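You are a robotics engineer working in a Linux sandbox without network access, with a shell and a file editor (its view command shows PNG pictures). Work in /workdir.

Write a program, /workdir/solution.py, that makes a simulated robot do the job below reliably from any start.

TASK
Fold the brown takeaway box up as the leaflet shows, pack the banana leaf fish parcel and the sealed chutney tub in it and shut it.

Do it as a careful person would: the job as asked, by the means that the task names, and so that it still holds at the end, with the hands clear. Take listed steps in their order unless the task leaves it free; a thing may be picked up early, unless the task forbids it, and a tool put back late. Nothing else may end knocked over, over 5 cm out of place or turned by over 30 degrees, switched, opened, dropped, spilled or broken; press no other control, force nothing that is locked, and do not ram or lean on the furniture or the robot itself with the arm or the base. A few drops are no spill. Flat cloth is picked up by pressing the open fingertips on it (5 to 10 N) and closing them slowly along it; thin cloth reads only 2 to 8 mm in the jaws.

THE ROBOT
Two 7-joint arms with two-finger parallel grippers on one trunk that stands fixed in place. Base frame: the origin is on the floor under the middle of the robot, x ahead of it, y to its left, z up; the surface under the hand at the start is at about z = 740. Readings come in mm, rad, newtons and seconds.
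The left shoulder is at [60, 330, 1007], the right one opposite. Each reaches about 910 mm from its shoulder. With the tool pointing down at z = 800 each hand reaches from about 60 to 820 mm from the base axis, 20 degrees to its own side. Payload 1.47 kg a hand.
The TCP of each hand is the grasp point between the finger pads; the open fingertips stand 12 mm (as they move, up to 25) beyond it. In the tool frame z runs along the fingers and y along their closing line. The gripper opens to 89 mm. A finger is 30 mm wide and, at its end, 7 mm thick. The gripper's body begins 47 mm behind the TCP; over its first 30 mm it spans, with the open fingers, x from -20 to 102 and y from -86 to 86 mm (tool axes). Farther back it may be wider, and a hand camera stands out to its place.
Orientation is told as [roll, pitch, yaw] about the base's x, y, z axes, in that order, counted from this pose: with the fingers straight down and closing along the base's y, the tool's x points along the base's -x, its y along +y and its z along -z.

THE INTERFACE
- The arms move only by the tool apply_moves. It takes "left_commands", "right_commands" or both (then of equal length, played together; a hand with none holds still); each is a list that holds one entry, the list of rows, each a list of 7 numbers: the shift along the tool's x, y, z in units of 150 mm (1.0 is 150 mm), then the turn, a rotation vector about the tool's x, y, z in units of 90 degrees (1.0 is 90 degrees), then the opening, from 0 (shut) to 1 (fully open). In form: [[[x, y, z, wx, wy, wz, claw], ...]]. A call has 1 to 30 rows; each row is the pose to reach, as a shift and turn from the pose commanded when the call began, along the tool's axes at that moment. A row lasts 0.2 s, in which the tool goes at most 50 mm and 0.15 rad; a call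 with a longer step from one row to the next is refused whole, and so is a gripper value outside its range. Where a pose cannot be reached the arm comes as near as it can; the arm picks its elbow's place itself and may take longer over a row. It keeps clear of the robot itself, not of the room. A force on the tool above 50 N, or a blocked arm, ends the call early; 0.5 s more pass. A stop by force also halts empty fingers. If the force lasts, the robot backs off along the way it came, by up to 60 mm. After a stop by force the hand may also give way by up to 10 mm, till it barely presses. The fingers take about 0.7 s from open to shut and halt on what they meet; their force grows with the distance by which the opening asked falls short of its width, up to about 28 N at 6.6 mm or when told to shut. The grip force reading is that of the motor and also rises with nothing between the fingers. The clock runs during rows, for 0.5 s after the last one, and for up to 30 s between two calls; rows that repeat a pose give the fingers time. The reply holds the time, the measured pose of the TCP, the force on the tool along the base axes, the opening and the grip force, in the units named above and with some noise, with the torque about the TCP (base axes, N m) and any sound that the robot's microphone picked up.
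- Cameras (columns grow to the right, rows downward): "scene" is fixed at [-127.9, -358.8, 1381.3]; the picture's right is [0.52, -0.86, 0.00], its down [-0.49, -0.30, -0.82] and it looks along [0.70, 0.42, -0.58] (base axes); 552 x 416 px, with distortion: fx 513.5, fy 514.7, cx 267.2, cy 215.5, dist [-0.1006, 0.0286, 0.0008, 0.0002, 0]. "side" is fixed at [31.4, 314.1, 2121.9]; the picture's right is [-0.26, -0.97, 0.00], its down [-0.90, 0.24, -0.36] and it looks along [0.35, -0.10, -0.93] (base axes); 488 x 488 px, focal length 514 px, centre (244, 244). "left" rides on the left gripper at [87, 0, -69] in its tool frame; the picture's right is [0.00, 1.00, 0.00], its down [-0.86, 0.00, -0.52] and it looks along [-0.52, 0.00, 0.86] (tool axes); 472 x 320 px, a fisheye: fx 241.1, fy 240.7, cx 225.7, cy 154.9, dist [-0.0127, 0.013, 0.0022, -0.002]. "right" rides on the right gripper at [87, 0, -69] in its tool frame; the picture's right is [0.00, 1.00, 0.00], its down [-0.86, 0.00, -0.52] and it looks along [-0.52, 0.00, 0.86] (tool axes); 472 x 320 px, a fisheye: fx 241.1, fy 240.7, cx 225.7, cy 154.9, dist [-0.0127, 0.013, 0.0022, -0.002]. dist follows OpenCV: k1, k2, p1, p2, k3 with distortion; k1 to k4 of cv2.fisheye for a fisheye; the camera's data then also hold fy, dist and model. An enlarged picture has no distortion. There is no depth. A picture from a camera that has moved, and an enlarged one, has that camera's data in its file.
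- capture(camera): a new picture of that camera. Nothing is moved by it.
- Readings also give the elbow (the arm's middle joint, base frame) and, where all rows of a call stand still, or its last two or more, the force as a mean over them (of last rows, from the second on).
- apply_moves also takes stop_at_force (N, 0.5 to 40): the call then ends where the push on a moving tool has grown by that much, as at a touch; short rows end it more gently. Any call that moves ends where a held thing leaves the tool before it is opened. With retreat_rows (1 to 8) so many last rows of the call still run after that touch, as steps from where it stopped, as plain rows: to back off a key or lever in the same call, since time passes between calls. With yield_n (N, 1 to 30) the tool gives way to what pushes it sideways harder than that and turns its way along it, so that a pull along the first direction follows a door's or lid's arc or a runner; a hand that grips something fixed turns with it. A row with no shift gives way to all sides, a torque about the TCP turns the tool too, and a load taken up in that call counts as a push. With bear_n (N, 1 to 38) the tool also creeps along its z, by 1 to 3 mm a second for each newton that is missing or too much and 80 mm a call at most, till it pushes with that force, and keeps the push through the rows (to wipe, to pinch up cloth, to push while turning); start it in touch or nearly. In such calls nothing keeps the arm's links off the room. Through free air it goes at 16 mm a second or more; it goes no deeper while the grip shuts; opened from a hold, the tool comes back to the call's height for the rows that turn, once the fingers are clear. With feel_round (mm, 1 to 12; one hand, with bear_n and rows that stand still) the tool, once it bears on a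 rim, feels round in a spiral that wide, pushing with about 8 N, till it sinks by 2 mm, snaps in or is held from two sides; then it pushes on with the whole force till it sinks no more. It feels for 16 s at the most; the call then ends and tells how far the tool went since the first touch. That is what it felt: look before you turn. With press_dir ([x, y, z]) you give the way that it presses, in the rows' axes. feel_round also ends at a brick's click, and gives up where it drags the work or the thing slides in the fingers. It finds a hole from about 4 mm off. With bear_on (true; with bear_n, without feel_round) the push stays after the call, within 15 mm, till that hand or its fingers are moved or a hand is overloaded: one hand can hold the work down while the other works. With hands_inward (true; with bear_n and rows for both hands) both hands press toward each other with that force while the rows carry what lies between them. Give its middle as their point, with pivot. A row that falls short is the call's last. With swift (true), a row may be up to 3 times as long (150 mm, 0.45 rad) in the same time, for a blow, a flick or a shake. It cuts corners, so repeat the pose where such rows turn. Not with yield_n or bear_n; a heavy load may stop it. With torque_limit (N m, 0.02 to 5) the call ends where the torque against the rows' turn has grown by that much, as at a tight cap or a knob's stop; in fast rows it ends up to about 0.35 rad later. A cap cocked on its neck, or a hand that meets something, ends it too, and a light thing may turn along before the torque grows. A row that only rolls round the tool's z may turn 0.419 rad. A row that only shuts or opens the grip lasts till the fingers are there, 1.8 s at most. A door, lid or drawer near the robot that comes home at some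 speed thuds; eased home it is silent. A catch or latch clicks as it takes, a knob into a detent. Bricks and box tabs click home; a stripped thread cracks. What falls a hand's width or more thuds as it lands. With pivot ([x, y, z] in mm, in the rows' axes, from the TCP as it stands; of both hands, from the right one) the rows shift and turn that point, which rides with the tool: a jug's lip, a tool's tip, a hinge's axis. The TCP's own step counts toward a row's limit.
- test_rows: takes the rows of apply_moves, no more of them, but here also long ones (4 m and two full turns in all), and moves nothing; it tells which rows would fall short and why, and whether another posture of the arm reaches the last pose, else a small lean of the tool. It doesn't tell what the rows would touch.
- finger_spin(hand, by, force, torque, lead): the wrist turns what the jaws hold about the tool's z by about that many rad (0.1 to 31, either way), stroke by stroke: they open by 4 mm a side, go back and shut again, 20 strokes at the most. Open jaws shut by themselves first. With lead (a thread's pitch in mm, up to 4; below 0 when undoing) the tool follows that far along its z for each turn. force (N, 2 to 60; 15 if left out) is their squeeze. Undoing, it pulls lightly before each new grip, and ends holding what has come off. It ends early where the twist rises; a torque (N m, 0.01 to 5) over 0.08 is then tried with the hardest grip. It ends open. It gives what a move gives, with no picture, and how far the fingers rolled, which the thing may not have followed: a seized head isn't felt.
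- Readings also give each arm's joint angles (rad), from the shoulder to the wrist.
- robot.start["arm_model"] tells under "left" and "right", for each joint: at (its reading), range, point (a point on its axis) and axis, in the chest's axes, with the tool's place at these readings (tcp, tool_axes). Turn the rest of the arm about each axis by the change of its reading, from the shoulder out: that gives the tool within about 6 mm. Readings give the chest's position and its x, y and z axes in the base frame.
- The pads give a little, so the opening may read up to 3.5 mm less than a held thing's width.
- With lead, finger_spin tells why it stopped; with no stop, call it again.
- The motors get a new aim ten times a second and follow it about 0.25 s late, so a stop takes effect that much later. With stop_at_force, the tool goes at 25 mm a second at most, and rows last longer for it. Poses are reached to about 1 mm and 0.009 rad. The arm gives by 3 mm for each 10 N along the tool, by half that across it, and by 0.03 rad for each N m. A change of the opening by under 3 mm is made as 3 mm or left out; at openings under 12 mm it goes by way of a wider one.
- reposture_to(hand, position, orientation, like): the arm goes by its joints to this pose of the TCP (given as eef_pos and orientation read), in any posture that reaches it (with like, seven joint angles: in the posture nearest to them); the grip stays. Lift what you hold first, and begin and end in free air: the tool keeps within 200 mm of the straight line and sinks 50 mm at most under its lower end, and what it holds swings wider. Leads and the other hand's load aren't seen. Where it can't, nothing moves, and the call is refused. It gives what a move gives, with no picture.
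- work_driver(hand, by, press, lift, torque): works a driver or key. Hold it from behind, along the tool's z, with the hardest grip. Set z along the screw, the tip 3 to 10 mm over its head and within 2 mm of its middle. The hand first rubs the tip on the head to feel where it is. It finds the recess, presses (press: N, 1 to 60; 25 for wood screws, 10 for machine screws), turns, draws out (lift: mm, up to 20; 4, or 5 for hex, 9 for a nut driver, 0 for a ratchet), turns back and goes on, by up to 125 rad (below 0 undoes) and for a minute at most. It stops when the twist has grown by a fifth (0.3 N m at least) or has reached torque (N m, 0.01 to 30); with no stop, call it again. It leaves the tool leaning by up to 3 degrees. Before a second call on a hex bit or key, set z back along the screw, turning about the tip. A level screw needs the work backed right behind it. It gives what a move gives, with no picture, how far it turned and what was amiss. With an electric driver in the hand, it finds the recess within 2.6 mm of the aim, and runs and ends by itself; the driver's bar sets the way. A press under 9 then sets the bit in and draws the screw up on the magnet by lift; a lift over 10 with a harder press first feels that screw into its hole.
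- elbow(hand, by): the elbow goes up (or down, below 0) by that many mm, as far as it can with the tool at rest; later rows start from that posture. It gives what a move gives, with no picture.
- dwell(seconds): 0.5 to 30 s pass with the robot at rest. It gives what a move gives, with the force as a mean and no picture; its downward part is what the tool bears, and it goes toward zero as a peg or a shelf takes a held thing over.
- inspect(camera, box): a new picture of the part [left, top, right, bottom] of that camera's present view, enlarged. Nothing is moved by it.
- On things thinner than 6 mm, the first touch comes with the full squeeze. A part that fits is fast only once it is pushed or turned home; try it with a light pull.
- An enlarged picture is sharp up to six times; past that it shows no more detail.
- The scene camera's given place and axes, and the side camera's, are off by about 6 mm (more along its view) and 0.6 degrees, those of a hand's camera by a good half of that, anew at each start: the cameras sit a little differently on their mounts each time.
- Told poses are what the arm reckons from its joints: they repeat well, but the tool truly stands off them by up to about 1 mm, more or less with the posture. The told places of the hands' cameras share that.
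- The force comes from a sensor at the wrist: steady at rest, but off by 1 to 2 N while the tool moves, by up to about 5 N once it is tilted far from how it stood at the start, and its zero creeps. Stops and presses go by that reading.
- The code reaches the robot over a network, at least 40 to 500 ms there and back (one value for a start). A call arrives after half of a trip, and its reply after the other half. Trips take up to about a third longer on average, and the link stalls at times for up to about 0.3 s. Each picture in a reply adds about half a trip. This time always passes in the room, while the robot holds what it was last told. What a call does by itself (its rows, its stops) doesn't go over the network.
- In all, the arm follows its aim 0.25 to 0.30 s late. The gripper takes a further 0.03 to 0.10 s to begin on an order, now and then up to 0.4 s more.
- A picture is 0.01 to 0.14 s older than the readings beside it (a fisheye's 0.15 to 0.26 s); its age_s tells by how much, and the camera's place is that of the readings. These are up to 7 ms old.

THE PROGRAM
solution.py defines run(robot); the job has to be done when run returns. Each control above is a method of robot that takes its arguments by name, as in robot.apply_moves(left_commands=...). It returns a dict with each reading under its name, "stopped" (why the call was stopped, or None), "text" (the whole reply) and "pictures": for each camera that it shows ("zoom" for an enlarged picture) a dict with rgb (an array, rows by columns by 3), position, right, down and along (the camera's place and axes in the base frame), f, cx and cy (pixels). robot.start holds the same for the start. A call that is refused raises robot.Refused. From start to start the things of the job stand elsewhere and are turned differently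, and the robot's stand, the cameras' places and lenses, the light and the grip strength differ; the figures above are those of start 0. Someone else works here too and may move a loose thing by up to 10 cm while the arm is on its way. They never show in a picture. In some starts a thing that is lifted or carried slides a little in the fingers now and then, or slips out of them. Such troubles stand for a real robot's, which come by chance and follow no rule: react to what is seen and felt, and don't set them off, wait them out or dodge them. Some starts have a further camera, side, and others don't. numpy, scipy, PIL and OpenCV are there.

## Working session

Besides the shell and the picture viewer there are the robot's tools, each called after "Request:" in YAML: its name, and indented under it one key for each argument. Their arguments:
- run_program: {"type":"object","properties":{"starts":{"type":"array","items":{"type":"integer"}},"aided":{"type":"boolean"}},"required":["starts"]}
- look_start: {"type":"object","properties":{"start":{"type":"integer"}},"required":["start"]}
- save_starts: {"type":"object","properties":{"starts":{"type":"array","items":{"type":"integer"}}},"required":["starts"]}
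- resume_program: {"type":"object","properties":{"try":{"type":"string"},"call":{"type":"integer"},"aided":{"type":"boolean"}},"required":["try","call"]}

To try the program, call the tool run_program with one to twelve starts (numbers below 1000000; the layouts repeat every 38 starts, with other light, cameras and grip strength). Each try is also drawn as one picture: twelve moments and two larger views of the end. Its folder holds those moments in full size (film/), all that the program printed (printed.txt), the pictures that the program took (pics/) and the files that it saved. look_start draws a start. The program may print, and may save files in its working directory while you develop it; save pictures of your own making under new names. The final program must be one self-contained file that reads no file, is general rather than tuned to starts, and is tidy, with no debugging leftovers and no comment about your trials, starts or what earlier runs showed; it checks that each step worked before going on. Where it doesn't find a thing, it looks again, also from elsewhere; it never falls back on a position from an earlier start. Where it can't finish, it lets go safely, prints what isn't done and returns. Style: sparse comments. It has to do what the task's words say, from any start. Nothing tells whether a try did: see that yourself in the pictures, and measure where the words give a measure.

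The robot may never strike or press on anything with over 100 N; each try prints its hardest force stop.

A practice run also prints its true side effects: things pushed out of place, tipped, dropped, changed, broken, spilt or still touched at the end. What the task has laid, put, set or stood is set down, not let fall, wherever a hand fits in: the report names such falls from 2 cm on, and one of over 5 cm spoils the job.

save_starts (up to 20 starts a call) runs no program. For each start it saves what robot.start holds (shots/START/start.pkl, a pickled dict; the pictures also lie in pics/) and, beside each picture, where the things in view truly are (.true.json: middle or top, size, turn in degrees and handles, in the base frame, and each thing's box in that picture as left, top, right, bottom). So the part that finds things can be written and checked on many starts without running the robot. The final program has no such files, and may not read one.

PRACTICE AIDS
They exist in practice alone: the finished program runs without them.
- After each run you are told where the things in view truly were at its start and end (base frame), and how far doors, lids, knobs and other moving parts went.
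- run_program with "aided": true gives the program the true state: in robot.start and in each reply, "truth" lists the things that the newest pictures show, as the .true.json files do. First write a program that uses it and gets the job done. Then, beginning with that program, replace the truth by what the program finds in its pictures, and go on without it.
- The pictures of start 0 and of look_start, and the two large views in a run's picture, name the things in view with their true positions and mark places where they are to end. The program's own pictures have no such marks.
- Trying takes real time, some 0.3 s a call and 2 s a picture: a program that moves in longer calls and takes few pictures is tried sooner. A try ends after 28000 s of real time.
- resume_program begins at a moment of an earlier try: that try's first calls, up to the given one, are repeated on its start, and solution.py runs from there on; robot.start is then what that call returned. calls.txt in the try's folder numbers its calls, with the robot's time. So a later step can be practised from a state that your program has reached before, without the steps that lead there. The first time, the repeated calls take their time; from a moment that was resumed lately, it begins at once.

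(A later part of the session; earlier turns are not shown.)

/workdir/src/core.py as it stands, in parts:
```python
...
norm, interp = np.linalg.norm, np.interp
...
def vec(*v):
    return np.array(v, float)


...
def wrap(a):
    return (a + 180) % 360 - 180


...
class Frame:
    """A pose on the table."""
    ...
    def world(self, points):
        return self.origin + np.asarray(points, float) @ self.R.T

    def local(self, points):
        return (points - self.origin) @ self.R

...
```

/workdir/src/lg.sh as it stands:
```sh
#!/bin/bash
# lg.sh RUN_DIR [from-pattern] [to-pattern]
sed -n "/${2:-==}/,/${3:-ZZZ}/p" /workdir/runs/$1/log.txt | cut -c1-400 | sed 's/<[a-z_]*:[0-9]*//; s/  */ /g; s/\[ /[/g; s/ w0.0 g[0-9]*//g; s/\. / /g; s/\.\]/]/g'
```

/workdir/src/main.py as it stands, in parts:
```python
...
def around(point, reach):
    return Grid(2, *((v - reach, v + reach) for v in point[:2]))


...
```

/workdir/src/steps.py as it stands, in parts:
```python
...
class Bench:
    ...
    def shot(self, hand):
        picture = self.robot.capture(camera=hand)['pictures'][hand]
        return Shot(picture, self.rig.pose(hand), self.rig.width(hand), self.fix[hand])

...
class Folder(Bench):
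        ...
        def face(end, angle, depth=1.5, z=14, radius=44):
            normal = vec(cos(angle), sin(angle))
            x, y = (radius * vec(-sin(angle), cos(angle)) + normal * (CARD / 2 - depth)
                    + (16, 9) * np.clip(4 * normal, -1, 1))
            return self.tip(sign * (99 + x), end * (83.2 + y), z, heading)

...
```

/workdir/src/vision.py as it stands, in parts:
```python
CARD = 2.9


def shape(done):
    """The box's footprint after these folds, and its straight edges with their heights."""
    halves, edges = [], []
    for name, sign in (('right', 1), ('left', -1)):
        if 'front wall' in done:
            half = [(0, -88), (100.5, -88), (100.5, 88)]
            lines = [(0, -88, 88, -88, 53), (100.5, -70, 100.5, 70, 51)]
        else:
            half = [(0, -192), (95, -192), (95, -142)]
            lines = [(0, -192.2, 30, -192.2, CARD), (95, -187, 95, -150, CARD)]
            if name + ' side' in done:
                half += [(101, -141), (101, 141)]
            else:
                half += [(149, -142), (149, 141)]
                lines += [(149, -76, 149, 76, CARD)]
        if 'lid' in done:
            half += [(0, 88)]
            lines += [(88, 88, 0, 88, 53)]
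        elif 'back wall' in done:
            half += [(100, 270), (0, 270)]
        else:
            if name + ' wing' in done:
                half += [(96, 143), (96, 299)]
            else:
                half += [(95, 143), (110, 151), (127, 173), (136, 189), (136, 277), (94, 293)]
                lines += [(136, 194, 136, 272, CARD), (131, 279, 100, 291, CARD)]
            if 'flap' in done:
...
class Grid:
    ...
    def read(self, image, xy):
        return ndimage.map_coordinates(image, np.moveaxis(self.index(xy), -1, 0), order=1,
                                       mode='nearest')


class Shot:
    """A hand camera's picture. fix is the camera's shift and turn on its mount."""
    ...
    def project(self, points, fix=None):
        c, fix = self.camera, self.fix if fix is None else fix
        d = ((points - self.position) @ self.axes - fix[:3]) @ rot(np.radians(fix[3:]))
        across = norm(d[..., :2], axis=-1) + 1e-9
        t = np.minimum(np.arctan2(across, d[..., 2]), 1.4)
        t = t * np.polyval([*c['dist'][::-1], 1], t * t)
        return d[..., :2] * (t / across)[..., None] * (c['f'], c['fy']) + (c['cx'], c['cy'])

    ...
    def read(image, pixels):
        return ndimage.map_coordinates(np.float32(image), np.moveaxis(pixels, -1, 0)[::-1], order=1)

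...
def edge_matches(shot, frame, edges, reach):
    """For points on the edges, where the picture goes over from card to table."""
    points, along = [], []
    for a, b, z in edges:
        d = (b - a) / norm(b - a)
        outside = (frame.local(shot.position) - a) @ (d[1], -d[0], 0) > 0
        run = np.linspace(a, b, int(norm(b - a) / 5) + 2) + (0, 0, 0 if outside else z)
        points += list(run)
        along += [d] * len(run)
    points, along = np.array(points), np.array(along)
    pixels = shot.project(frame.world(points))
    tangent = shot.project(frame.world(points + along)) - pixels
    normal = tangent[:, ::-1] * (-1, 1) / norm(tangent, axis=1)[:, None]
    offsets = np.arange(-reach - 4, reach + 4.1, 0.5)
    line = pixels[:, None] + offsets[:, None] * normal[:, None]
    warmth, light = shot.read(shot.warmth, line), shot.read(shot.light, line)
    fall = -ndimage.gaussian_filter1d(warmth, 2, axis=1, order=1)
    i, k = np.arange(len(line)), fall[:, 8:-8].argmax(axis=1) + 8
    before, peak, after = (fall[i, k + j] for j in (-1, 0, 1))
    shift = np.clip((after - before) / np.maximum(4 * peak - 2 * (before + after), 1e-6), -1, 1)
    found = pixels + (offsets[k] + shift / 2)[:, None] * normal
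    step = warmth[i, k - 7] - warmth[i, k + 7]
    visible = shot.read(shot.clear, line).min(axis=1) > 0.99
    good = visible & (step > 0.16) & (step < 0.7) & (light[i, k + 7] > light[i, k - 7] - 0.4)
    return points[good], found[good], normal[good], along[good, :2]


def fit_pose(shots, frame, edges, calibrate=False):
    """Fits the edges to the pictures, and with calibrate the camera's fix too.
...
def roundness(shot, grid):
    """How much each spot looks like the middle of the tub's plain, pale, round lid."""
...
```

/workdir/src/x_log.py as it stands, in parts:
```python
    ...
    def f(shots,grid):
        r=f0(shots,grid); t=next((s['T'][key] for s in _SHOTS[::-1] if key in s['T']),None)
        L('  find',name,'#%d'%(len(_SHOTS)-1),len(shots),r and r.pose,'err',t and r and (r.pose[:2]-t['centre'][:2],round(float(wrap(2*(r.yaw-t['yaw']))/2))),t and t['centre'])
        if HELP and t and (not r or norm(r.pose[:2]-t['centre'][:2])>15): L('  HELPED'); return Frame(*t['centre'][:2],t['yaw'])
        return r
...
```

```bash
cd /workdir; cat > /tmp/lib.py <<'EOF'
import pickle, sys, numpy as np, cv2, os
src=''.join(open('/workdir/src/'+f).read()+'\n\n' for f in ('core.py','vision.py','room.py','plan.py','steps.py','main.py'))
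exec(src)
np.set_printoptions(precision=1,suppress=True,linewidth=200)
def load(run):
    out=[]; f=open('/workdir/runs/%s/shots.pkl'%run,'rb')
    while True:
        try: out.append(pickle.load(f))
        except EOFError: return out
def mk(s,fix=None): return Shot(s['pic'],s['tool'],s['width'],s['fix'] if fix is None else fix)
def tpose(T):
    b=T.get('brown takeaway box')
    if not b: return None
    yaw=b['yaw']
    for n,k in (('lid',0),('back wall',0),('front wall',180)):
        n='brown takeaway box '+n
        if n in T:
            a=T[n]['axis']; y=np.degrees(np.arctan2(a[1],a[0]))+k; yaw=yaw+wrap(y-yaw); break
    return vec(*b['centre'][:2],yaw)
def draw(shot,frame,edges,k=3,col=(255,0,0),im=None):
    if im is None: im=cv2.resize(shot.camera['rgb'],None,fx=k,fy=k,interpolation=cv2.INTER_CUBIC)
    for a,b,z in edges:
        d=(b-a)/norm(b-a); outside=(frame.local(shot.position)-a)@(d[1],-d[0],0)>0
        run=np.linspace(a,b,12)+(0,0,0 if outside else z)
        for p in shot.project(frame.world(run)): cv2.circle(im,tuple(np.int32((p+.5)*k)),1,col,-1)
    return im
def save(n,im): cv2.imwrite(n,im[...,::-1])
EOF
cat > /tmp/a.py <<'EOF'
exec(open('/tmp/lib.py').read())
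S=load('055_start15')
for i in (13,27):
    s=S[i]; sh=mk(s); f=Frame(*tpose(s['T'])); print(s['done'], f.local(sh.position))
    im=draw(sh,f,shape(s['done'])[1]); save('/tmp/o%d.png'%i,im)
EOF
python3 /tmp/a.py
```

```text
{'left side', 'front wall', 'flap', 'left ears', 'right ears', 'right side'} [-24.2  78.1 308.9]
{'left side', 'front wall', 'back wall', 'flap', 'right wing', 'left wing', 'left ears', 'right ears', 'right side', 'parcel'} [-25.1  83.5 309.4]
```

View /tmp/o13.png

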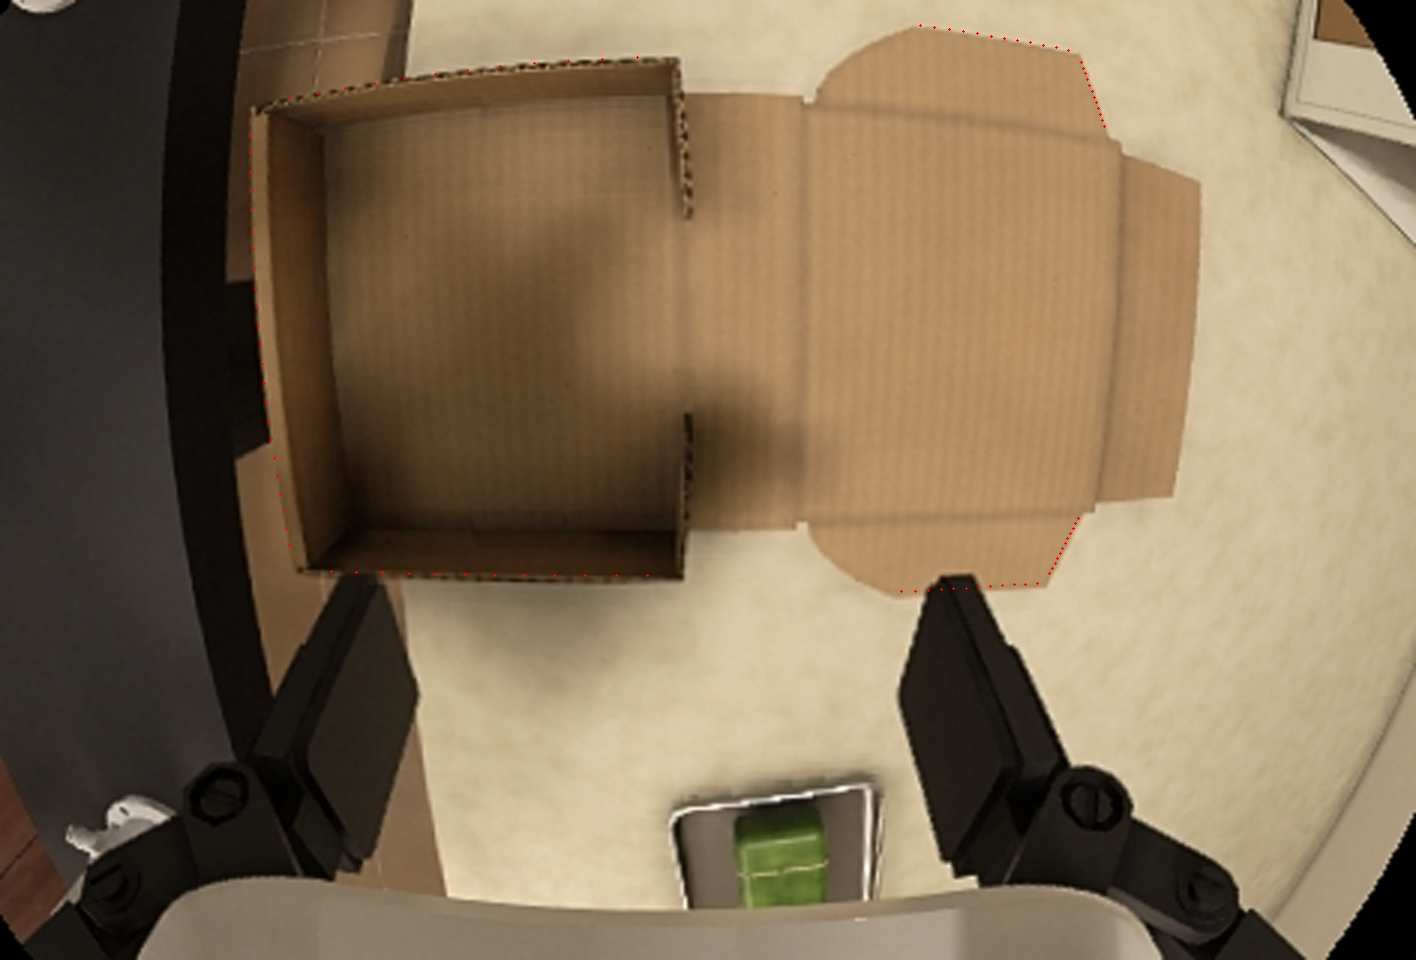

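View /tmp/o27.png

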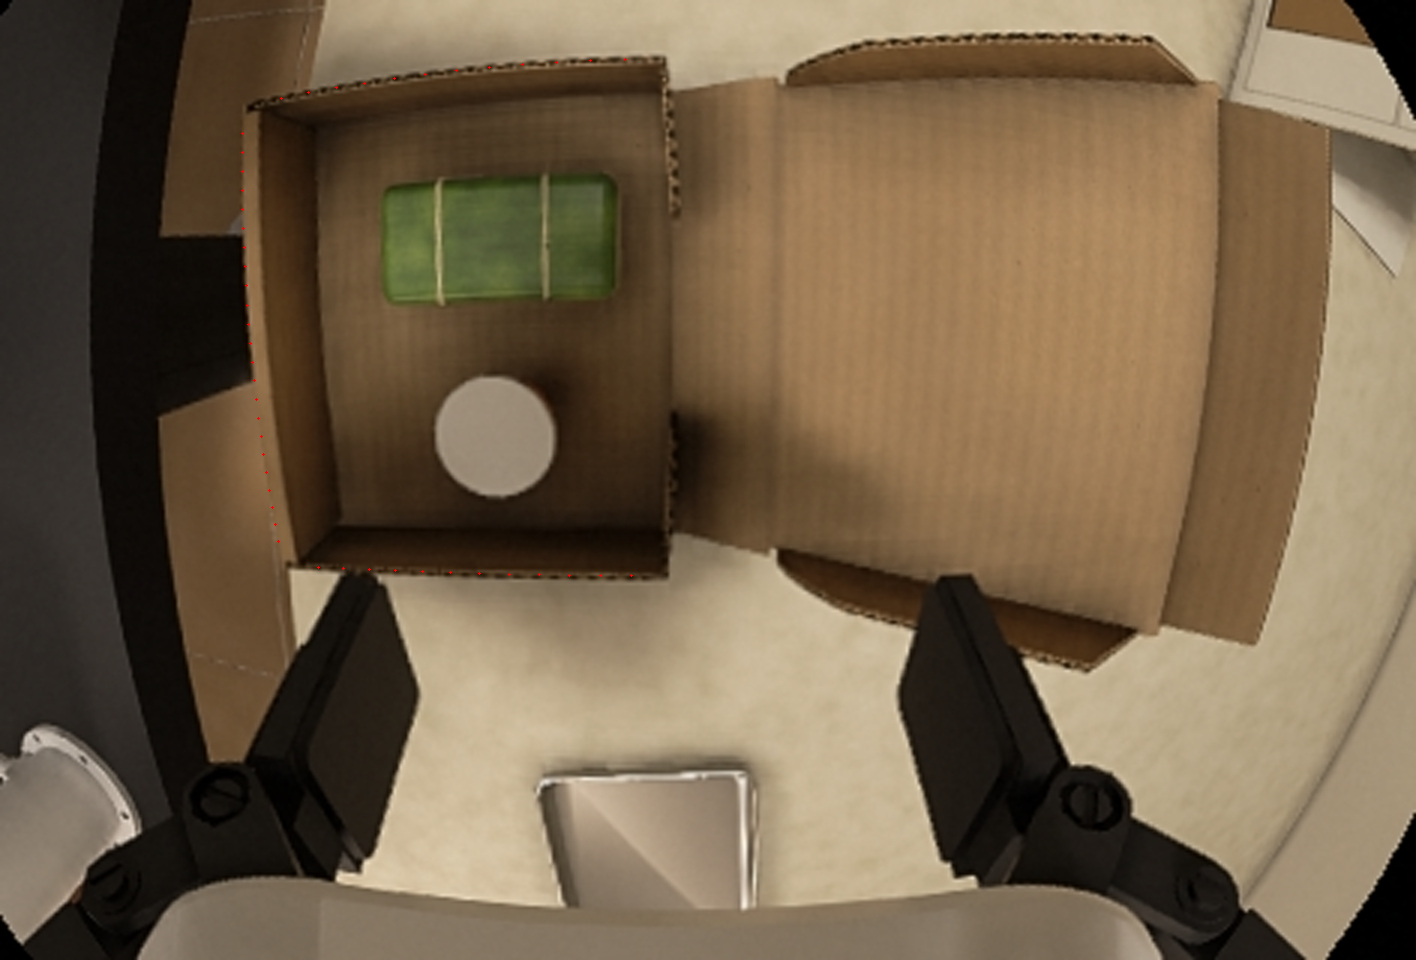

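```bash
cd /workdir; src/lg.sh 055_start0 '== first' '== front' | grep -v '!!\|elbow' | cut -c1-200; for r in 055_start15 055_start22 055_start9 054_start0; do echo $r; src/lg.sh $r '== first' '== front' | grep 'fit\|wait' | cut -c1-200; done
```

```text
== first side t=0
 1 get_ready:715 
 8 get_ready:715 
 23 survey:731 el 83(-0.7,-2.5) -2(0.0,1.2)
 26 survey:731 el -33(-0.6,-3.1) -2(0.0,1.2)
 30 survey:731 el -15(-0.5,-2.4) -2(0.0,1.2)
 37 survey:731 el -23(-0.8,0.5) -2(0.0,1.2)
 42 survey:731 el 8(-0.7,2.1) -2(0.0,1.2)
 fit #4 [444.6 87 -76.3] sup 171 moved [0.6 1 -0.3] err [-0.4 -1 -0.2] [1.9 -0.9 -4.6 -0.6 -0.3 0.4]
 48 fold_panel:860 L[-63.3 -0.9 69.1] F[0.1 -0.1 0.2] R[170 -0.7 69.3] F[-0.2 1 -0.2] el -7(-0.7,2.2) 48(0.6,2.0)
 51 hold:771 L[-62.7 -1.4 3 ] F[-1.4 -2.1 5.6] 
 54 hold:776 L[-62.6 -1.4 2.6] F[-4.1 -1.6 36.5] 
 56 touch_down:763 L[-62.6 -1.3 2.6] F[-4 -1.2 35.9] R[170.4 -0.9 -0 ] F[0.2 -1.9 5.9] 
 59 bend:846 L[-62.7 -1.3 2.6] F[-4.4 -1.4 36.2] R[163.2 -1.5 0.2] F[18.3 -1 5.9] 
 67 bend:851 L[-63.1 -1.3 2.5] F[-6.7 -0.3 36.9] R[77.8 -2.7 24.9] F[8.4 -3.8 10 ] 
 76 wait L[-63.1 -1.2 2.5] F[-6.6 -0.4 37.2] R[76.7 -2.6 23.4] F[6.2 -1.7 6.5]
 77 bend:854 L[-63.1 -1.2 2.5] F[-6.5 -0.7 36.8] R[124.6 -0.8 42.9] F[0 0.2 -0.3] 
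 80 bend:855 L[-63 -1.2 2.5] F[-6.2 -1 37.4] R[124.7 -0.8 102.4] F[-0.2 0.6 -0.3] 
 81 unhold:783 L[-64.3 -3.2 9.6] F[-0 -0.1 -0.3] 
 87 look:745 el -74(-0.7,2.2) 2(-0.0,1.2)
 fit #5 [446.1 88 -76.2] sup 40 moved [1.5 1 0.2] err [1.1 -0 -0.1] RBE=-21 RFE=-21 RS=89 
== second side t=88
 carry [430 80 -90] ('right', 99, 0, 0) edge 298 outline 14 hand 43
 100 arrange:807 L[-342.8 -86.6 300.3] F[0.1 -0 -0.2] R[99.1 -0.6 73.9] F[-0 0.8 -0.4] w40.0 g0 el 209(-0.5,1.9) -13(-0.1,-2.8)
 102 pinch:786 R[98.9 -0.6 18.8] F[-0.1 0.8 -0.5] w40.0 g0 
 104 pinch:787 R[98.6 -0.9 19.2] F[0.1 0.9 -0.1] w2.8 g25 
 110 arrange:809 R[100.4 -42 18.7] F[0 0.9 -0.2] w2.8 g25 
 112 unpinch:791 R[99.4 -0.4 78.6] F[-0.3 0.4 -0.5] w33.9 g0 
 123 look:745 el -53(-0.5,2.2) 9(-0.0,1.2)
 fit #6 [430 79.5 -89.9] sup 35 moved [0 -0.5 0.1] err [1 -0.5 0.1] RBE=-21 RFE=-21 RS=89 
 130 fold_panel:860 L[-171.2 -1 69.2] F[0.1 0.2 0.1] R[61.4 -0.7 69.6] F[-0.6 1 -0.1] el 22(-0.8,1.9) 77(0.8,2.6)
 134 hold:771 R[61.9 -0.3 3 ] F[0.7 -0.4 4.4] 
 136 hold:776 R[61.9 -0.3 2.6] F[5.4 0.5 35 ] 
 139 touch_down:763 L[-172.1 -1.5 0.2] F[-2.1 -4.1 9.9] R[61.9 -0.3 2.6] F[5.1 0.8 34.6] 
 141 bend:846 L[-164.1 -1.7 0.4] F[-19.9 -1.1 9.6] R[61.9 -0.3 2.6] F[5.5 0.6 35.1] 
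 149 bend:851 L[-78.4 -2.4 25.2] F[-6.9 -2 10.8] R[62.5 -0.3 2.3] F[6.3 0.3 35.2] 
 158 wait L[-77.3 -2.2 23.9] F[-5.2 -0.9 7.1] R[62.4 -0.2 2.3] F[6.2 0.4 35.2]
 160 bend:854 L[-126.4 -1.4 43.4] F[0.2 -0.1 -0.2] R[62.4 -0.2 2.3] F[6.6 0.2 35.5] 
 161 bend:855 L[-127.1 -1.2 103.3] F[0.2 -0.1 -0.2] R[62.4 -0.2 2.3] F[6.7 0.1 35.9] 
 162 unhold:783 R[62.9 -1.9 9.4] F[0.1 0.5 -0.5] 
 168 look:745 el -60(-0.6,2.2) 38(-0.1,1.3)
 fit #7 [430.1 79.3 -89.9] sup 35 moved [0.1 -0.2 -0 ] err [1.1 0.3 0.1] LBE=-20 LFE=-20 LS=88 RBE=-21 RFE=-21 RS=89 
== left ears t=169
 175 ears:886 L[-142.2 -96.5 79.5] F[0.3 -0.1 -0.1] R[61.5 -1 69.1] F[-0.1 0.4 -0.4] el 32(-0.3,2.1) 59(0.7,2.5)
 179 hold:771 R[62.4 -0.7 2.8] F[1.4 -0.5 4.5] 
 181 hold:776 R[62.3 -0.7 2.4] F[0.8 0.4 28.2] 
 187 ears:890 L[-60.1 -56.6 13.2] F[0.2 -0.7 0.1] R[62.3 -0.7 2.4] F[0.8 0.6 28.2] 
 196 wait L[-60 -56.7 13.2] F[0.6 -0.4 0.1] R[62.3 -0.7 2.4] F[0.7 0.5 28.2]
 198 ears:894 L[-68.6 -108.9 79.7] F[0.1 -0.1 -0.1] R[62.2 -0.7 2.4] F[1 0.7 28.3] 
 206 ears:890 L[-60.1 53.8 13.6] F[0.6 0.6 0.1] R[62.2 -0.7 2.4] F[1 0.5 28.3] 
 215 wait L[-60.1 53.7 13.6] F[0.5 0.4 0.1] R[62.2 -0.7 2.4] F[0.8 0.5 28.3]
 218 ears:894 L[-68.5 105.3 79.4] F[-0 -0.3 -0.2] R[62.2 -0.7 2.4] F[0.7 0.7 28.1] 
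 222 ears:897 L[-129.9 -1.9 29.6] F[0.4 -0 -0.1] R[62.2 -0.7 2.4] F[1.1 0.4 28.5] 
 224 unhold:783 R[63.1 -2.3 9.1] F[-0.1 0.7 -0.8] 
 229 look:745 el -32(-0.3,2.2) 90(-0.3,1.4)
 fit #8 [429.3 78.9 -90 ] sup 35 moved [-0.8 -0.4 -0.1] err [1.3 -0.1 0 ] LBE=86 LFE=86 LS=89 RBE=-20 RFE=-21 RS=89 
== right ears t=229
 234 ears:886 L[-62.5 -1.7 69.6] F[0.3 -0.1 0.2] R[141.3 -96 80.2] F[0.1 0.5 0.2] el -3(-0.3,2.0) -16(0.6,2.3)
 236 hold:771 L[-62.8 -1.4 2.9] F[-0.8 -1.6 5.2] 
 238 hold:776 L[-62.7 -1.3 2.5] F[-0.8 -1.9 31 ] 
 244 ears:890 L[-62.7 1.9 2.7] F[0.5 5.4 26.7] R[55.4 -60.9 14.1] F[-3.9 -7.4 1.2] 
 FAILED an ear is caught
 246 back_off:1135 L[-62.4 1.9 2.7] F[1 4.8 26.6] R[59.7 -55.5 83.6] F[-0.4 0 -0.2] 
 248 unhold:783 L[-63.4 -0.1 9.2] F[0.3 -0.1 -0.4] 
 251 back_off:1135 L[-63.2 -0 79.8] F[0.2 -0 -0.1] 
 256 look:745 el -32(-0.3,2.2) 73(-0.2,1.4)
 fit #9 [455.5 85.9 -83.1] sup 2 moved [26.2 7.1 6.9] err [1.5 5.9 -5.7] LBE=86 LFE=86 LS=89 RBE=-20 RFE=94 RS=94 
 fit #9 [454.8 78.5 -77.3] sup 32 moved [2.8 -15.5 2.7] err [0.8 -1.5 0 ] LBE=86 LFE=86 LS=89 RBE=-20 RFE=94 RS=94 
 260 ears:886 L[-63.1 -1.1 69 ] F[0.3 0 0.1] R[141.2 -95.4 80 ] F[0.3 0.4 0 ] el -5(-0.3,2.2) 2(0.4,2.0)
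 263 hold:771 L[-62.2 -1.2 3 ] F[-0.2 -1.5 6.8] 
 265 hold:776 L[-62.2 -1.1 2.7] F[-0.4 -1 27.7] 
 270 ears:890 L[-62 3 2.8] F[1.9 7.2 23.3] R[56.5 -61.8 11.2] F[-2.6 -8.6 -0.8] 
 FAILED an ear is caught
 273 back_off:1135 L[-61.8 2.9 2.8] F[2 6.9 23.1] R[59.7 -56.1 83.9] F[-0.1 0.2 -0.1] 
 274 unhold:783 L[-63.2 1.2 9.7] F[0.3 -0.1 0.3] 
 277 back_off:1135 L[-62.6 1.4 80 ] F[0.2 -0.1 0 ] 
 282 look:745 el -38(-0.3,2.4) 75(-0.2,1.4)
 fit #10 [477 87.4 -66.4] sup 32 moved [22.2 8.9 10.9] err [0 2.4 0.1] LBE=86 LFE=86 LS=89 RBE=-20 RFE=55 RS=82 
 carry [430 80 -90] ('left', -99, 0, 0) edge 298 outline -25 hand 37
 293 arrange:807 L[-100.3 -0.6 73.9] F[0.2 -0.1 0.2] w40.0 g0 R[386.8 -382.8 299.6] F[0.1 0.5 0.1] el 0(-0.3,-2.3) 75(-0.2,1.4)
 295 pinch:786 L[-100.1 -1.3 19.2] F[0.1 0.1 -0.1] w40.0 g0 
 297 pinch:787 L[-99.9 -1.4 18.5] F[0.5 -0.1 0.2] w2.8 g26 
 303 arrange:809 L[-103.4 -7.8 18.2] F[0.3 -0.3 -0.2] w2.8 g24 
 306 unpinch:791 L[-99.9 -1.4 78.5] F[0 0.2 0 ] w33.9 g0 
 316 look:745 el -20(-0.1,2.3) 75(-0.2,1.4)
 fit #11 [429.3 80.4 -90 ] sup 36 moved [-0.7 0.4 -0 ] err [1.3 0.4 -0 ] LBE=86 LFE=86 LS=89 RBE=-20 RFE=54 RS=82 
 322 ears:886 L[-61.5 0.3 69.9] F[0.4 0.2 0.1] R[142.7 -95.1 78.2] F[0 -0.1 0 ] el -1(-0.1,2.0) -19(0.7,2.3)
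 324 hold:771 L[-61 1 2.9] F[-0.7 -1.5 5.2] 
 326 hold:776 L[-61.1 1 2.5] F[0.4 -0.9 27.4] 
 333 ears:890 L[-61.1 1 2.5] F[1.2 1.4 26.5] R[59.4 -56.1 12.6] F[-0.6 0.3 -0.3] 
 342 wait L[-61.1 1.1 2.7] F[1.1 1.3 26.5] R[59.3 -55.9 12.7] F[-0.6 0.4 -0.3]
 344 ears:894 L[-61.1 1.1 2.7] F[0.9 1.5 25.8] R[68 -108.1 79.1] F[0.3 0.1 -0.5] 
 352 ears:890 L[-61.1 1.1 2.7] F[0.9 1.4 26.7] R[59.3 54 13.1] F[-0.7 0.3 0.2] 
 361 wait L[-61.1 1 2.7] F[1 1.2 26.8] R[59.4 53.9 13.1] F[-0.6 0.3 0.2]
 364 ears:894 L[-61.1 1.1 2.7] F[0.5 -0.6 28.2] R[67.4 106.3 79.3] F[-0.4 0.3 0.1] 
 368 ears:897 L[-61.2 1.1 2.7] F[0 -0.6 28.4] R[128.9 -1.3 29 ] F[-0.2 0.1 0.2] 
 370 unhold:783 L[-60.5 1.2 10.1] F[0.2 0.1 0 ] 
 375 look:745 el -18(-0.1,2.3) 38(-0.1,1.3)
 fit #12 [429.2 79.9 -90 ] sup 35 moved [-0.1 -0.4 0 ] err [1.2 -0.1 0 ] LBE=86 LFE=86 LS=89 RBE=86 RFE=85 RS=89 
== front wall t=375
055_start15
 fit #4 [457.2 125.5 32.5] sup 163 moved [5.2 -0.5 0.5] err [-0.8 -0.5 -0.3] [4.3 2.7 -7.2 -0.2 0.4 0.1]
 80 wait L[78.3 0.6 25.9] F[5.2 0.6 9.2] R[-62.8 -39.7 2.4] F[-6.2 -0.1 34.8]
 fit #5 [456.6 125.8 32.9] sup 28 moved [-0.6 0.3 0.4] err [-0.4 0.8 -0.3] RBE=-12 RFE=-12 RS=87 
 fit #6 [459 80.4 -90.2] sup 39 moved [-1 0.4 -0.2] err [-0 -0.6 -0.2] RBE=-12 RFE=-12 RS=87 
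 163 wait L[-78 -1.2 24.5] F[-5.6 -1.8 8 ] R[62.7 -0.2 2.6] F[4.9 0.3 33.9]
 fit #7 [459.5 79.6 -90.3] sup 39 moved [0.5 -0.9 -0.1] err [1.5 -0.4 -0.3] LBE=-17 LFE=-17 LS=88 RBE=-12 RFE=-12 RS=87 
 200 wait L[-59.9 -55.2 13.9] F[0.6 -0.1 0.2] R[62.3 -0.5 2.8] F[-1.4 0.9 26.6]
 220 wait L[-59.4 54.3 13 ] F[0.7 0.3 -0.2] R[62.4 -0.6 2.8] F[-1.1 0.9 26.8]
 fit #8 [459.4 79.2 -90.3] sup 39 moved [-0.1 -0.3 -0 ] err [1.4 -0.8 -0.3] LBE=86 LFE=86 LS=88 RBE=-12 RFE=-12 RS=87 
 258 wait L[-62.2 -0.1 2.7] F[0.6 0.6 26.7] R[60.6 -55.2 13 ] F[-0.9 -0.2 0.6]
 277 wait L[-62.2 -0.1 2.7] F[0.6 0.5 26.8] R[59.7 54.6 13.4] F[-0.7 -0 0.7]
 fit #9 [458.9 79.7 -90.3] sup 39 moved [-0.5 0.4 0 ] err [0.9 -0.3 -0.3] LBE=86 LFE=86 LS=88 RBE=86 RFE=87 RS=87 
055_start22
 fit #4 [524 164.8 -87.1] sup 226 moved [0 -1.2 0.9] err [2 -0.2 0.1] [0.6 -1.6 -4 -0.1 -0.3 -0.1]
 70 wait L[-62 -0.6 2.4] F[-6.4 -0.7 36 ] R[77 -0.2 25.2] F[5.3 -1.6 7.4]
 fit #5 [524 165.2 -86.8] sup 55 moved [-0 0.4 0.3] err [2 0.2 -0.2] RBE=-16 RFE=-16 RS=88 
 fit #6 [419.9 210.1 -90 ] sup 55 moved [-0.1 0.1 -0 ] err [1.9 0.1 -0 ] RBE=-16 RFE=-16 RS=88 
 144 wait L[-76.7 -1.9 24.2] F[-6.4 -1.7 6.4] R[62.8 0.8 2.2] F[6.7 -0.8 37.3]
 fit #7 [420.4 209.2 -90.1] sup 52 moved [0.5 -0.9 -0.1] err [2.4 0.2 -0.1] LBE=-20 LFE=-20 LS=88 RBE=-16 RFE=-16 RS=87 
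 180 wait L[-59.7 -55.5 13.4] F[0.2 -0.4 0.2] R[62.5 0.8 2.4] F[-1.2 -0.4 29.1]
 198 wait L[-59 54.5 13.5] F[0.3 0.4 0.1] R[62.6 0.8 2.4] F[-0.7 -0.5 29.1]
 fit #8 [420.5 208.7 -90 ] sup 50 moved [0 -0.5 0.1] err [2.5 -0.3 -0 ] LBE=85 LFE=87 LS=89 RBE=-16 RFE=-16 RS=87 
 234 wait L[-62 0.2 2.8] F[0.3 0.3 26.6] R[60.2 -54.5 14.8] F[0 -0.5 0.2]
 252 wait L[-61.7 -0.1 2.7] F[0.5 0.3 26.5] R[59.8 55.3 14.6] F[-0.1 0.3 0.1]
 fit #9 [420 208.9 -90 ] sup 53 moved [-0.5 0.2 -0 ] err [2 -0.1 -0 ] LBE=85 LFE=87 LS=89 RBE=84 RFE=87 RS=88 
055_start9
 fit #4 [529.4 220.4 -123.6] sup 221 moved [5.4 -1.6 0.4] err [0.4 1.4 -0.1] [0.6 7.1 0 -0 0 -0.1]
 78 wait L[-60.9 60.2 1.8] F[-6.7 0.1 34.6] R[73 58.2 30.1] F[-1.3 0.3 9.5]
 fit #5 [528.1 218.7 -123.5] sup 51 moved [-1.3 -1.7 0.1] err [0.1 -0.3 0 ] RBE=-11 RFE=-11 RS=86 
 fit #6 [511.1 151.3 -90.2] sup 49 moved [1.1 1.3 -0.2] err [1.1 0.3 -0.2] RBE=-11 RFE=-11 RS=86 
 159 wait L[-76.3 -2.2 23.5] F[-6.4 -2.1 6 ] R[62.6 -1.1 2.3] F[7 -0.9 35.7]
 fit #7 [510.7 150.9 -90.4] sup 51 moved [-0.4 -0.4 -0.2] err [0.7 0.9 0.2] LBE=-20 LFE=-20 LS=88 RBE=-11 RFE=-11 RS=86 
 196 wait L[-58.6 -56.1 14.2] F[0.3 -0.3 0 ] R[61.6 -1 2.4] F[-0 0.4 29.3]
 215 wait L[-57.9 53.8 13.4] F[0.4 0.3 -0.3] R[61.6 -1 2.4] F[-0.2 0.2 29.3]
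 fit #8 [509.7 150.4 -90.4] sup 51 moved [-1.1 -0.5 -0 ] err [0.7 0.4 0.2] LBE=85 LFE=85 LS=89 RBE=-10 RFE=-10 RS=86 
 256 wait L[-60.9 -1.2 1.9] F[-0.1 -0.4 28 ] R[59.6 -56.3 13.8] F[-0.2 -0.4 -0.3]
 276 wait L[-60.9 -1.2 1.9] F[-0.1 -0.5 28 ] R[58.9 53.9 13.4] F[-0.1 0.6 -0.4]
 fit #9 [509.8 150.5 -90.3] sup 50 moved [0.1 0.1 0.1] err [0.8 0.5 0.2] LBE=85 LFE=85 LS=89 RBE=85 RFE=85 RS=86 
054_start0
 fit #4 [445 86.9 -76.3] sup 170 moved [1 0.9 -0.3] err [0 -1.1 -0.2] [2.3 -1.1 -4.5 -0.6 -0.3 0.4]
 73 wait L[-61.7 -0.9 2.6] F[-7.5 -1.7 38.5] R[76 0.3 28 ] F[5.4 -0.7 6 ]
 fit #5 [446.1 87.5 -76.1] sup 41 moved [1.1 0.5 0.2] err [1.1 -0.5 0 ] RBE=-11 RFE=-11 RS=86 
 fit #6 [429.2 80.5 -90.1] sup 35 moved [-0.8 0.5 -0.1] err [1.2 -0.5 -0.1] RBE=-11 RFE=-11 RS=86 
 158 wait L[-78.2 -1.1 26.3] F[-5.8 -2.2 7.2] R[61.3 1.2 2.2] F[6.7 -0.1 33.8]
 fit #7 [429.8 80.5 -90.2] sup 35 moved [0.6 -0 -0.1] err [1.8 -0.5 -0.2] LBE=-12 LFE=-12 LS=86 RBE=-11 RFE=-11 RS=86 
 200 wait L[-59.3 -54 14.8] F[0.8 -0.2 0.2] R[60.9 1.3 2.6] F[0 -0.1 28.4]
 219 wait L[-59.5 55.3 15 ] F[0.6 0.1 0 ] R[60.8 1.3 2.6] F[0.3 -0.1 28.8]
 fit #8 [429.7 80.2 -90.1] sup 35 moved [-0 -0.3 0.1] err [1.7 -0.8 -0.1] LBE=85 LFE=87 LS=85 RBE=-11 RFE=-11 RS=86 
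 263 wait L[-60.9 -54 13.1] F[0.8 -0.3 0 ] R[61.2 0.8 2.5] F[-0.2 -0.3 29.1]
 283 wait L[-61 56.1 13.6] F[0.6 0.2 0.4] R[61.2 0.8 2.5] F[-0.2 -0.2 29.1]
 fit #9 [429.1 80 -90.2] sup 35 moved [-0.6 -0.2 -0 ] err [1.1 -0 -0.2] LBE=85 LFE=88 LS=87 RBE=-11 RFE=-11 RS=86 
 326 wait L[-60.9 -0.2 2.5] F[-1.4 -1.5 30.9] R[59.1 -54.2 14.8] F[-0.7 0.4 0.1]
 346 wait L[-60.8 -0.2 2.5] F[-1.2 -1.5 30.8] R[59 55.4 15.3] F[-0.2 1.1 0.5]
```

```bash
cd /workdir; cat > /tmp/a.py <<'EOF'
exec(open('/tmp/lib.py').read())
S=load('055_start15')
ims=[]
for i in (21,23,24,25,26):
    s=S[i]; sh=mk(s); ims.append(sh.camera['rgb'])
    g=around(vec(534,-324),150); sc=roundness(sh,g); k=np.unravel_index(sc.argmax(),sc.shape); print(i,sc.max(),g.x[k],g.y[k], sc[73:78,73:78].max())
ims.append(np.uint8(np.dstack([sh.clear]*3)*ims[-1]))
save('/tmp/o.png',np.vstack([np.hstack(ims[:3]),np.hstack(ims[3:])]))
EOF
python3 /tmp/a.py; ls shots | head -50 | tr '\n' ' '
```

```text
21 0.3648224 446.0 -256.0 0.34660587
23 0.9380238 534.0 -328.0 0.9380238
24 0.5835252 540.0 -322.0 0.5628952
25 0.9057825 534.0 -320.0 0.9057825
26 0.34430116 532.0 -176.0 0.31503168
0 1 10 104 11 12 13 14 15 16 17 18 19 2 20 21 22 23 24 25 26 27 28 29 3 30 31 32 33 34 35 36 37 4 5 6 66 7 8 9 
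```

View /tmp/o.png

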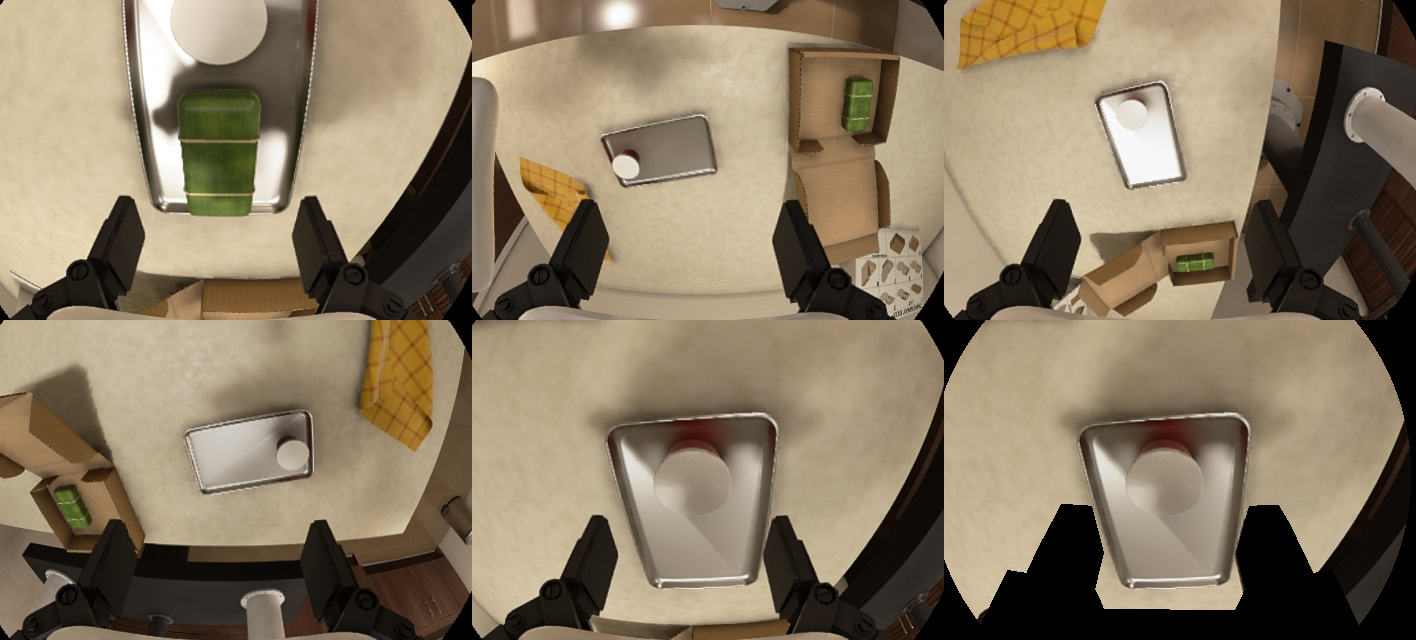

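```bash
cd /workdir; cp -r src /tmp/src_055; python3 - <<'EOF'
import re
p='/workdir/src/vision.py'; s=open(p).read()
s=s.replace('''CARD = 2.9
''','''CARD = 2.9
RIM = -79.6
''')
s=s.replace('''            lines = [(0, -88, 88, -88, 53), (100.5, -70, 100.5, 70, 51)]
        else:
''','''            lines = [(0, RIM, 88, RIM, 53), (100.5, -70, 100.5, 70, 51)]
        elif 'front roll' in done:
            half, lines = [(0, -120), (100.5, -120), (100.5, 88)], []
        else:
''')
s=s.replace('''        if 'lid' in done:
            half += [(0, 88)]
            lines += [(88, 88, 0, 88, 53)]
''','''        if 'lid' in done:
            half += [(0, 88)]
            lines = [lines[1], (88, 88, 0, 88, 53)]
''')
s=s.replace('''    """For points on the edges, where the picture goes over from card to table."""
    points, along = [], []
    for a, b, z in edges:
        d = (b - a) / norm(b - a)
        outside = (frame.local(shot.position) - a) @ (d[1], -d[0], 0) > 0
''','''    """For points on the edges, where the picture goes over from card to table.

    The front wall may overhang the table, so it is found by its top against its dim inner face.
    """
    points, along = [], []
    for a, b, z in edges:
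        d = (b - a) / norm(b - a)
        outside = a[1] != RIM and (frame.local(shot.position) - a) @ (d[1], -d[0], 0) > 0
''')
s=s.replace('''    warmth, light = shot.read(shot.warmth, line), shot.read(shot.light, line)
    fall = -ndimage.gaussian_filter1d(warmth, 2, axis=1, order=1)
''','''    warmth, light = shot.read(shot.warmth, line), shot.read(shot.light, line)
    rim = points[:, 1] == RIM
    fall = -ndimage.gaussian_filter1d(np.where(rim[:, None], -light, warmth), 2, axis=1, order=1)
    card = ndimage.minimum_filter1d(warmth, 9, axis=1) > 0.15
    fall[rim] *= card[rim]
''')
s=s.replace('''    good = visible & (step > 0.16) & (step < 0.7) & (light[i, k + 7] > light[i, k - 7] - 0.4)
''','''    gain = light[i, k + 6] - light[i, k - 6]
    good = visible & np.where(rim, card[i, k] & (gain > 0.1),
                              (step > 0.16) & (step < 0.7) & (gain > -0.4))
''')
open(p,'w').write(s)
EOF
cat > /tmp/a.py <<'EOF'
exec(open('/tmp/lib.py').read())
S=load('055_start15')
for i,s in enumerate(S):
    if s['hand']=='left' and 'front wall' in s['done']:
        sh=mk(s); t=tpose(s['T']); out=[]
        for off in ((0,0,0),(12,0,0),(-12,5,2),(6,-10,-3)):
            f,sup=fit_pose([sh],Frame(*(t+off)),shape(s['done'])[1]); out.append('%s %.0f'%(f.pose-t,sup))
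        print(i,*out)
EOF
python3 /tmp/a.py
```

```text
11 [ 0.3 -0.8 -0. ] 84 [ 0.3 -0.8 -0. ] 84 [ 0.3 -0.8 -0. ] 84 [ 0.3 -0.8 -0. ] 84
12 [ 0.1 -1.  -0.1] 69 [ 0.1 -1.  -0.1] 69 [ 0.1 -1.  -0.1] 69 [ 0.1 -1.  -0.1] 69
13 [ 0.2 -1.  -0. ] 51 [ 0.2 -1.  -0. ] 51 [ 0.2 -1.  -0. ] 51 [ 0.2 -1.  -0. ] 51
14 [-0.6 -0.6 -0.2] 41 [-0.6 -0.6 -0.2] 40 [-0.6 -0.6 -0.2] 40 [-0.6 -0.6 -0.2] 40
15 [-0.   0.  -0.2] 36 [-0.   0.  -0.2] 36 [-0.   0.  -0.2] 36 [-0.   0.  -0.2] 36
16 [-0.5 -0.2 -0.2] 29 [-0.5 -0.1 -0.2] 27 [-0.5 -0.2 -0.2] 29 [-0.5 -0.2 -0.2] 30
17 [ 0.1  0.1 -0.2] 32 [ 0.1  0.1 -0.2] 32 [ 0.1  0.1 -0.2] 32 [ 0.1  0.1 -0.2] 32
22 [-0.   0.3 -0.1] 34 [-0.   0.3 -0.1] 34 [-0.   0.3 -0.1] 34 [-0.   0.3 -0.1] 34
27 [ 0.   0.6 -0. ] 30 [ 0.   0.6 -0. ] 30 [ 0.   0.6 -0. ] 30 [ 0.   0.6 -0. ] 30
28 [-0.8  0.2  0. ] 38 [-0.8  0.2  0. ] 38 [-0.8  0.2  0. ] 38 [-0.8  0.2  0. ] 38
29 [-0.5 -0.4 -0.4] 36 [-0.5 -0.4 -0.4] 36 [-0.5 -0.4 -0.4] 35 [-0.5 -0.4 -0.4] 36
30 [-0.4 -0.  -0. ] 38 [-0.4 -0.  -0. ] 38 [-0.4 -0.  -0. ] 38 [-0.4 -0.  -0. ] 38
31 [-0.6 -0.3 -0.1] 38 [-0.6 -0.3 -0.1] 38 [-0.6 -0.3 -0.1] 38 [-0.6 -0.3 -0.1] 38
```

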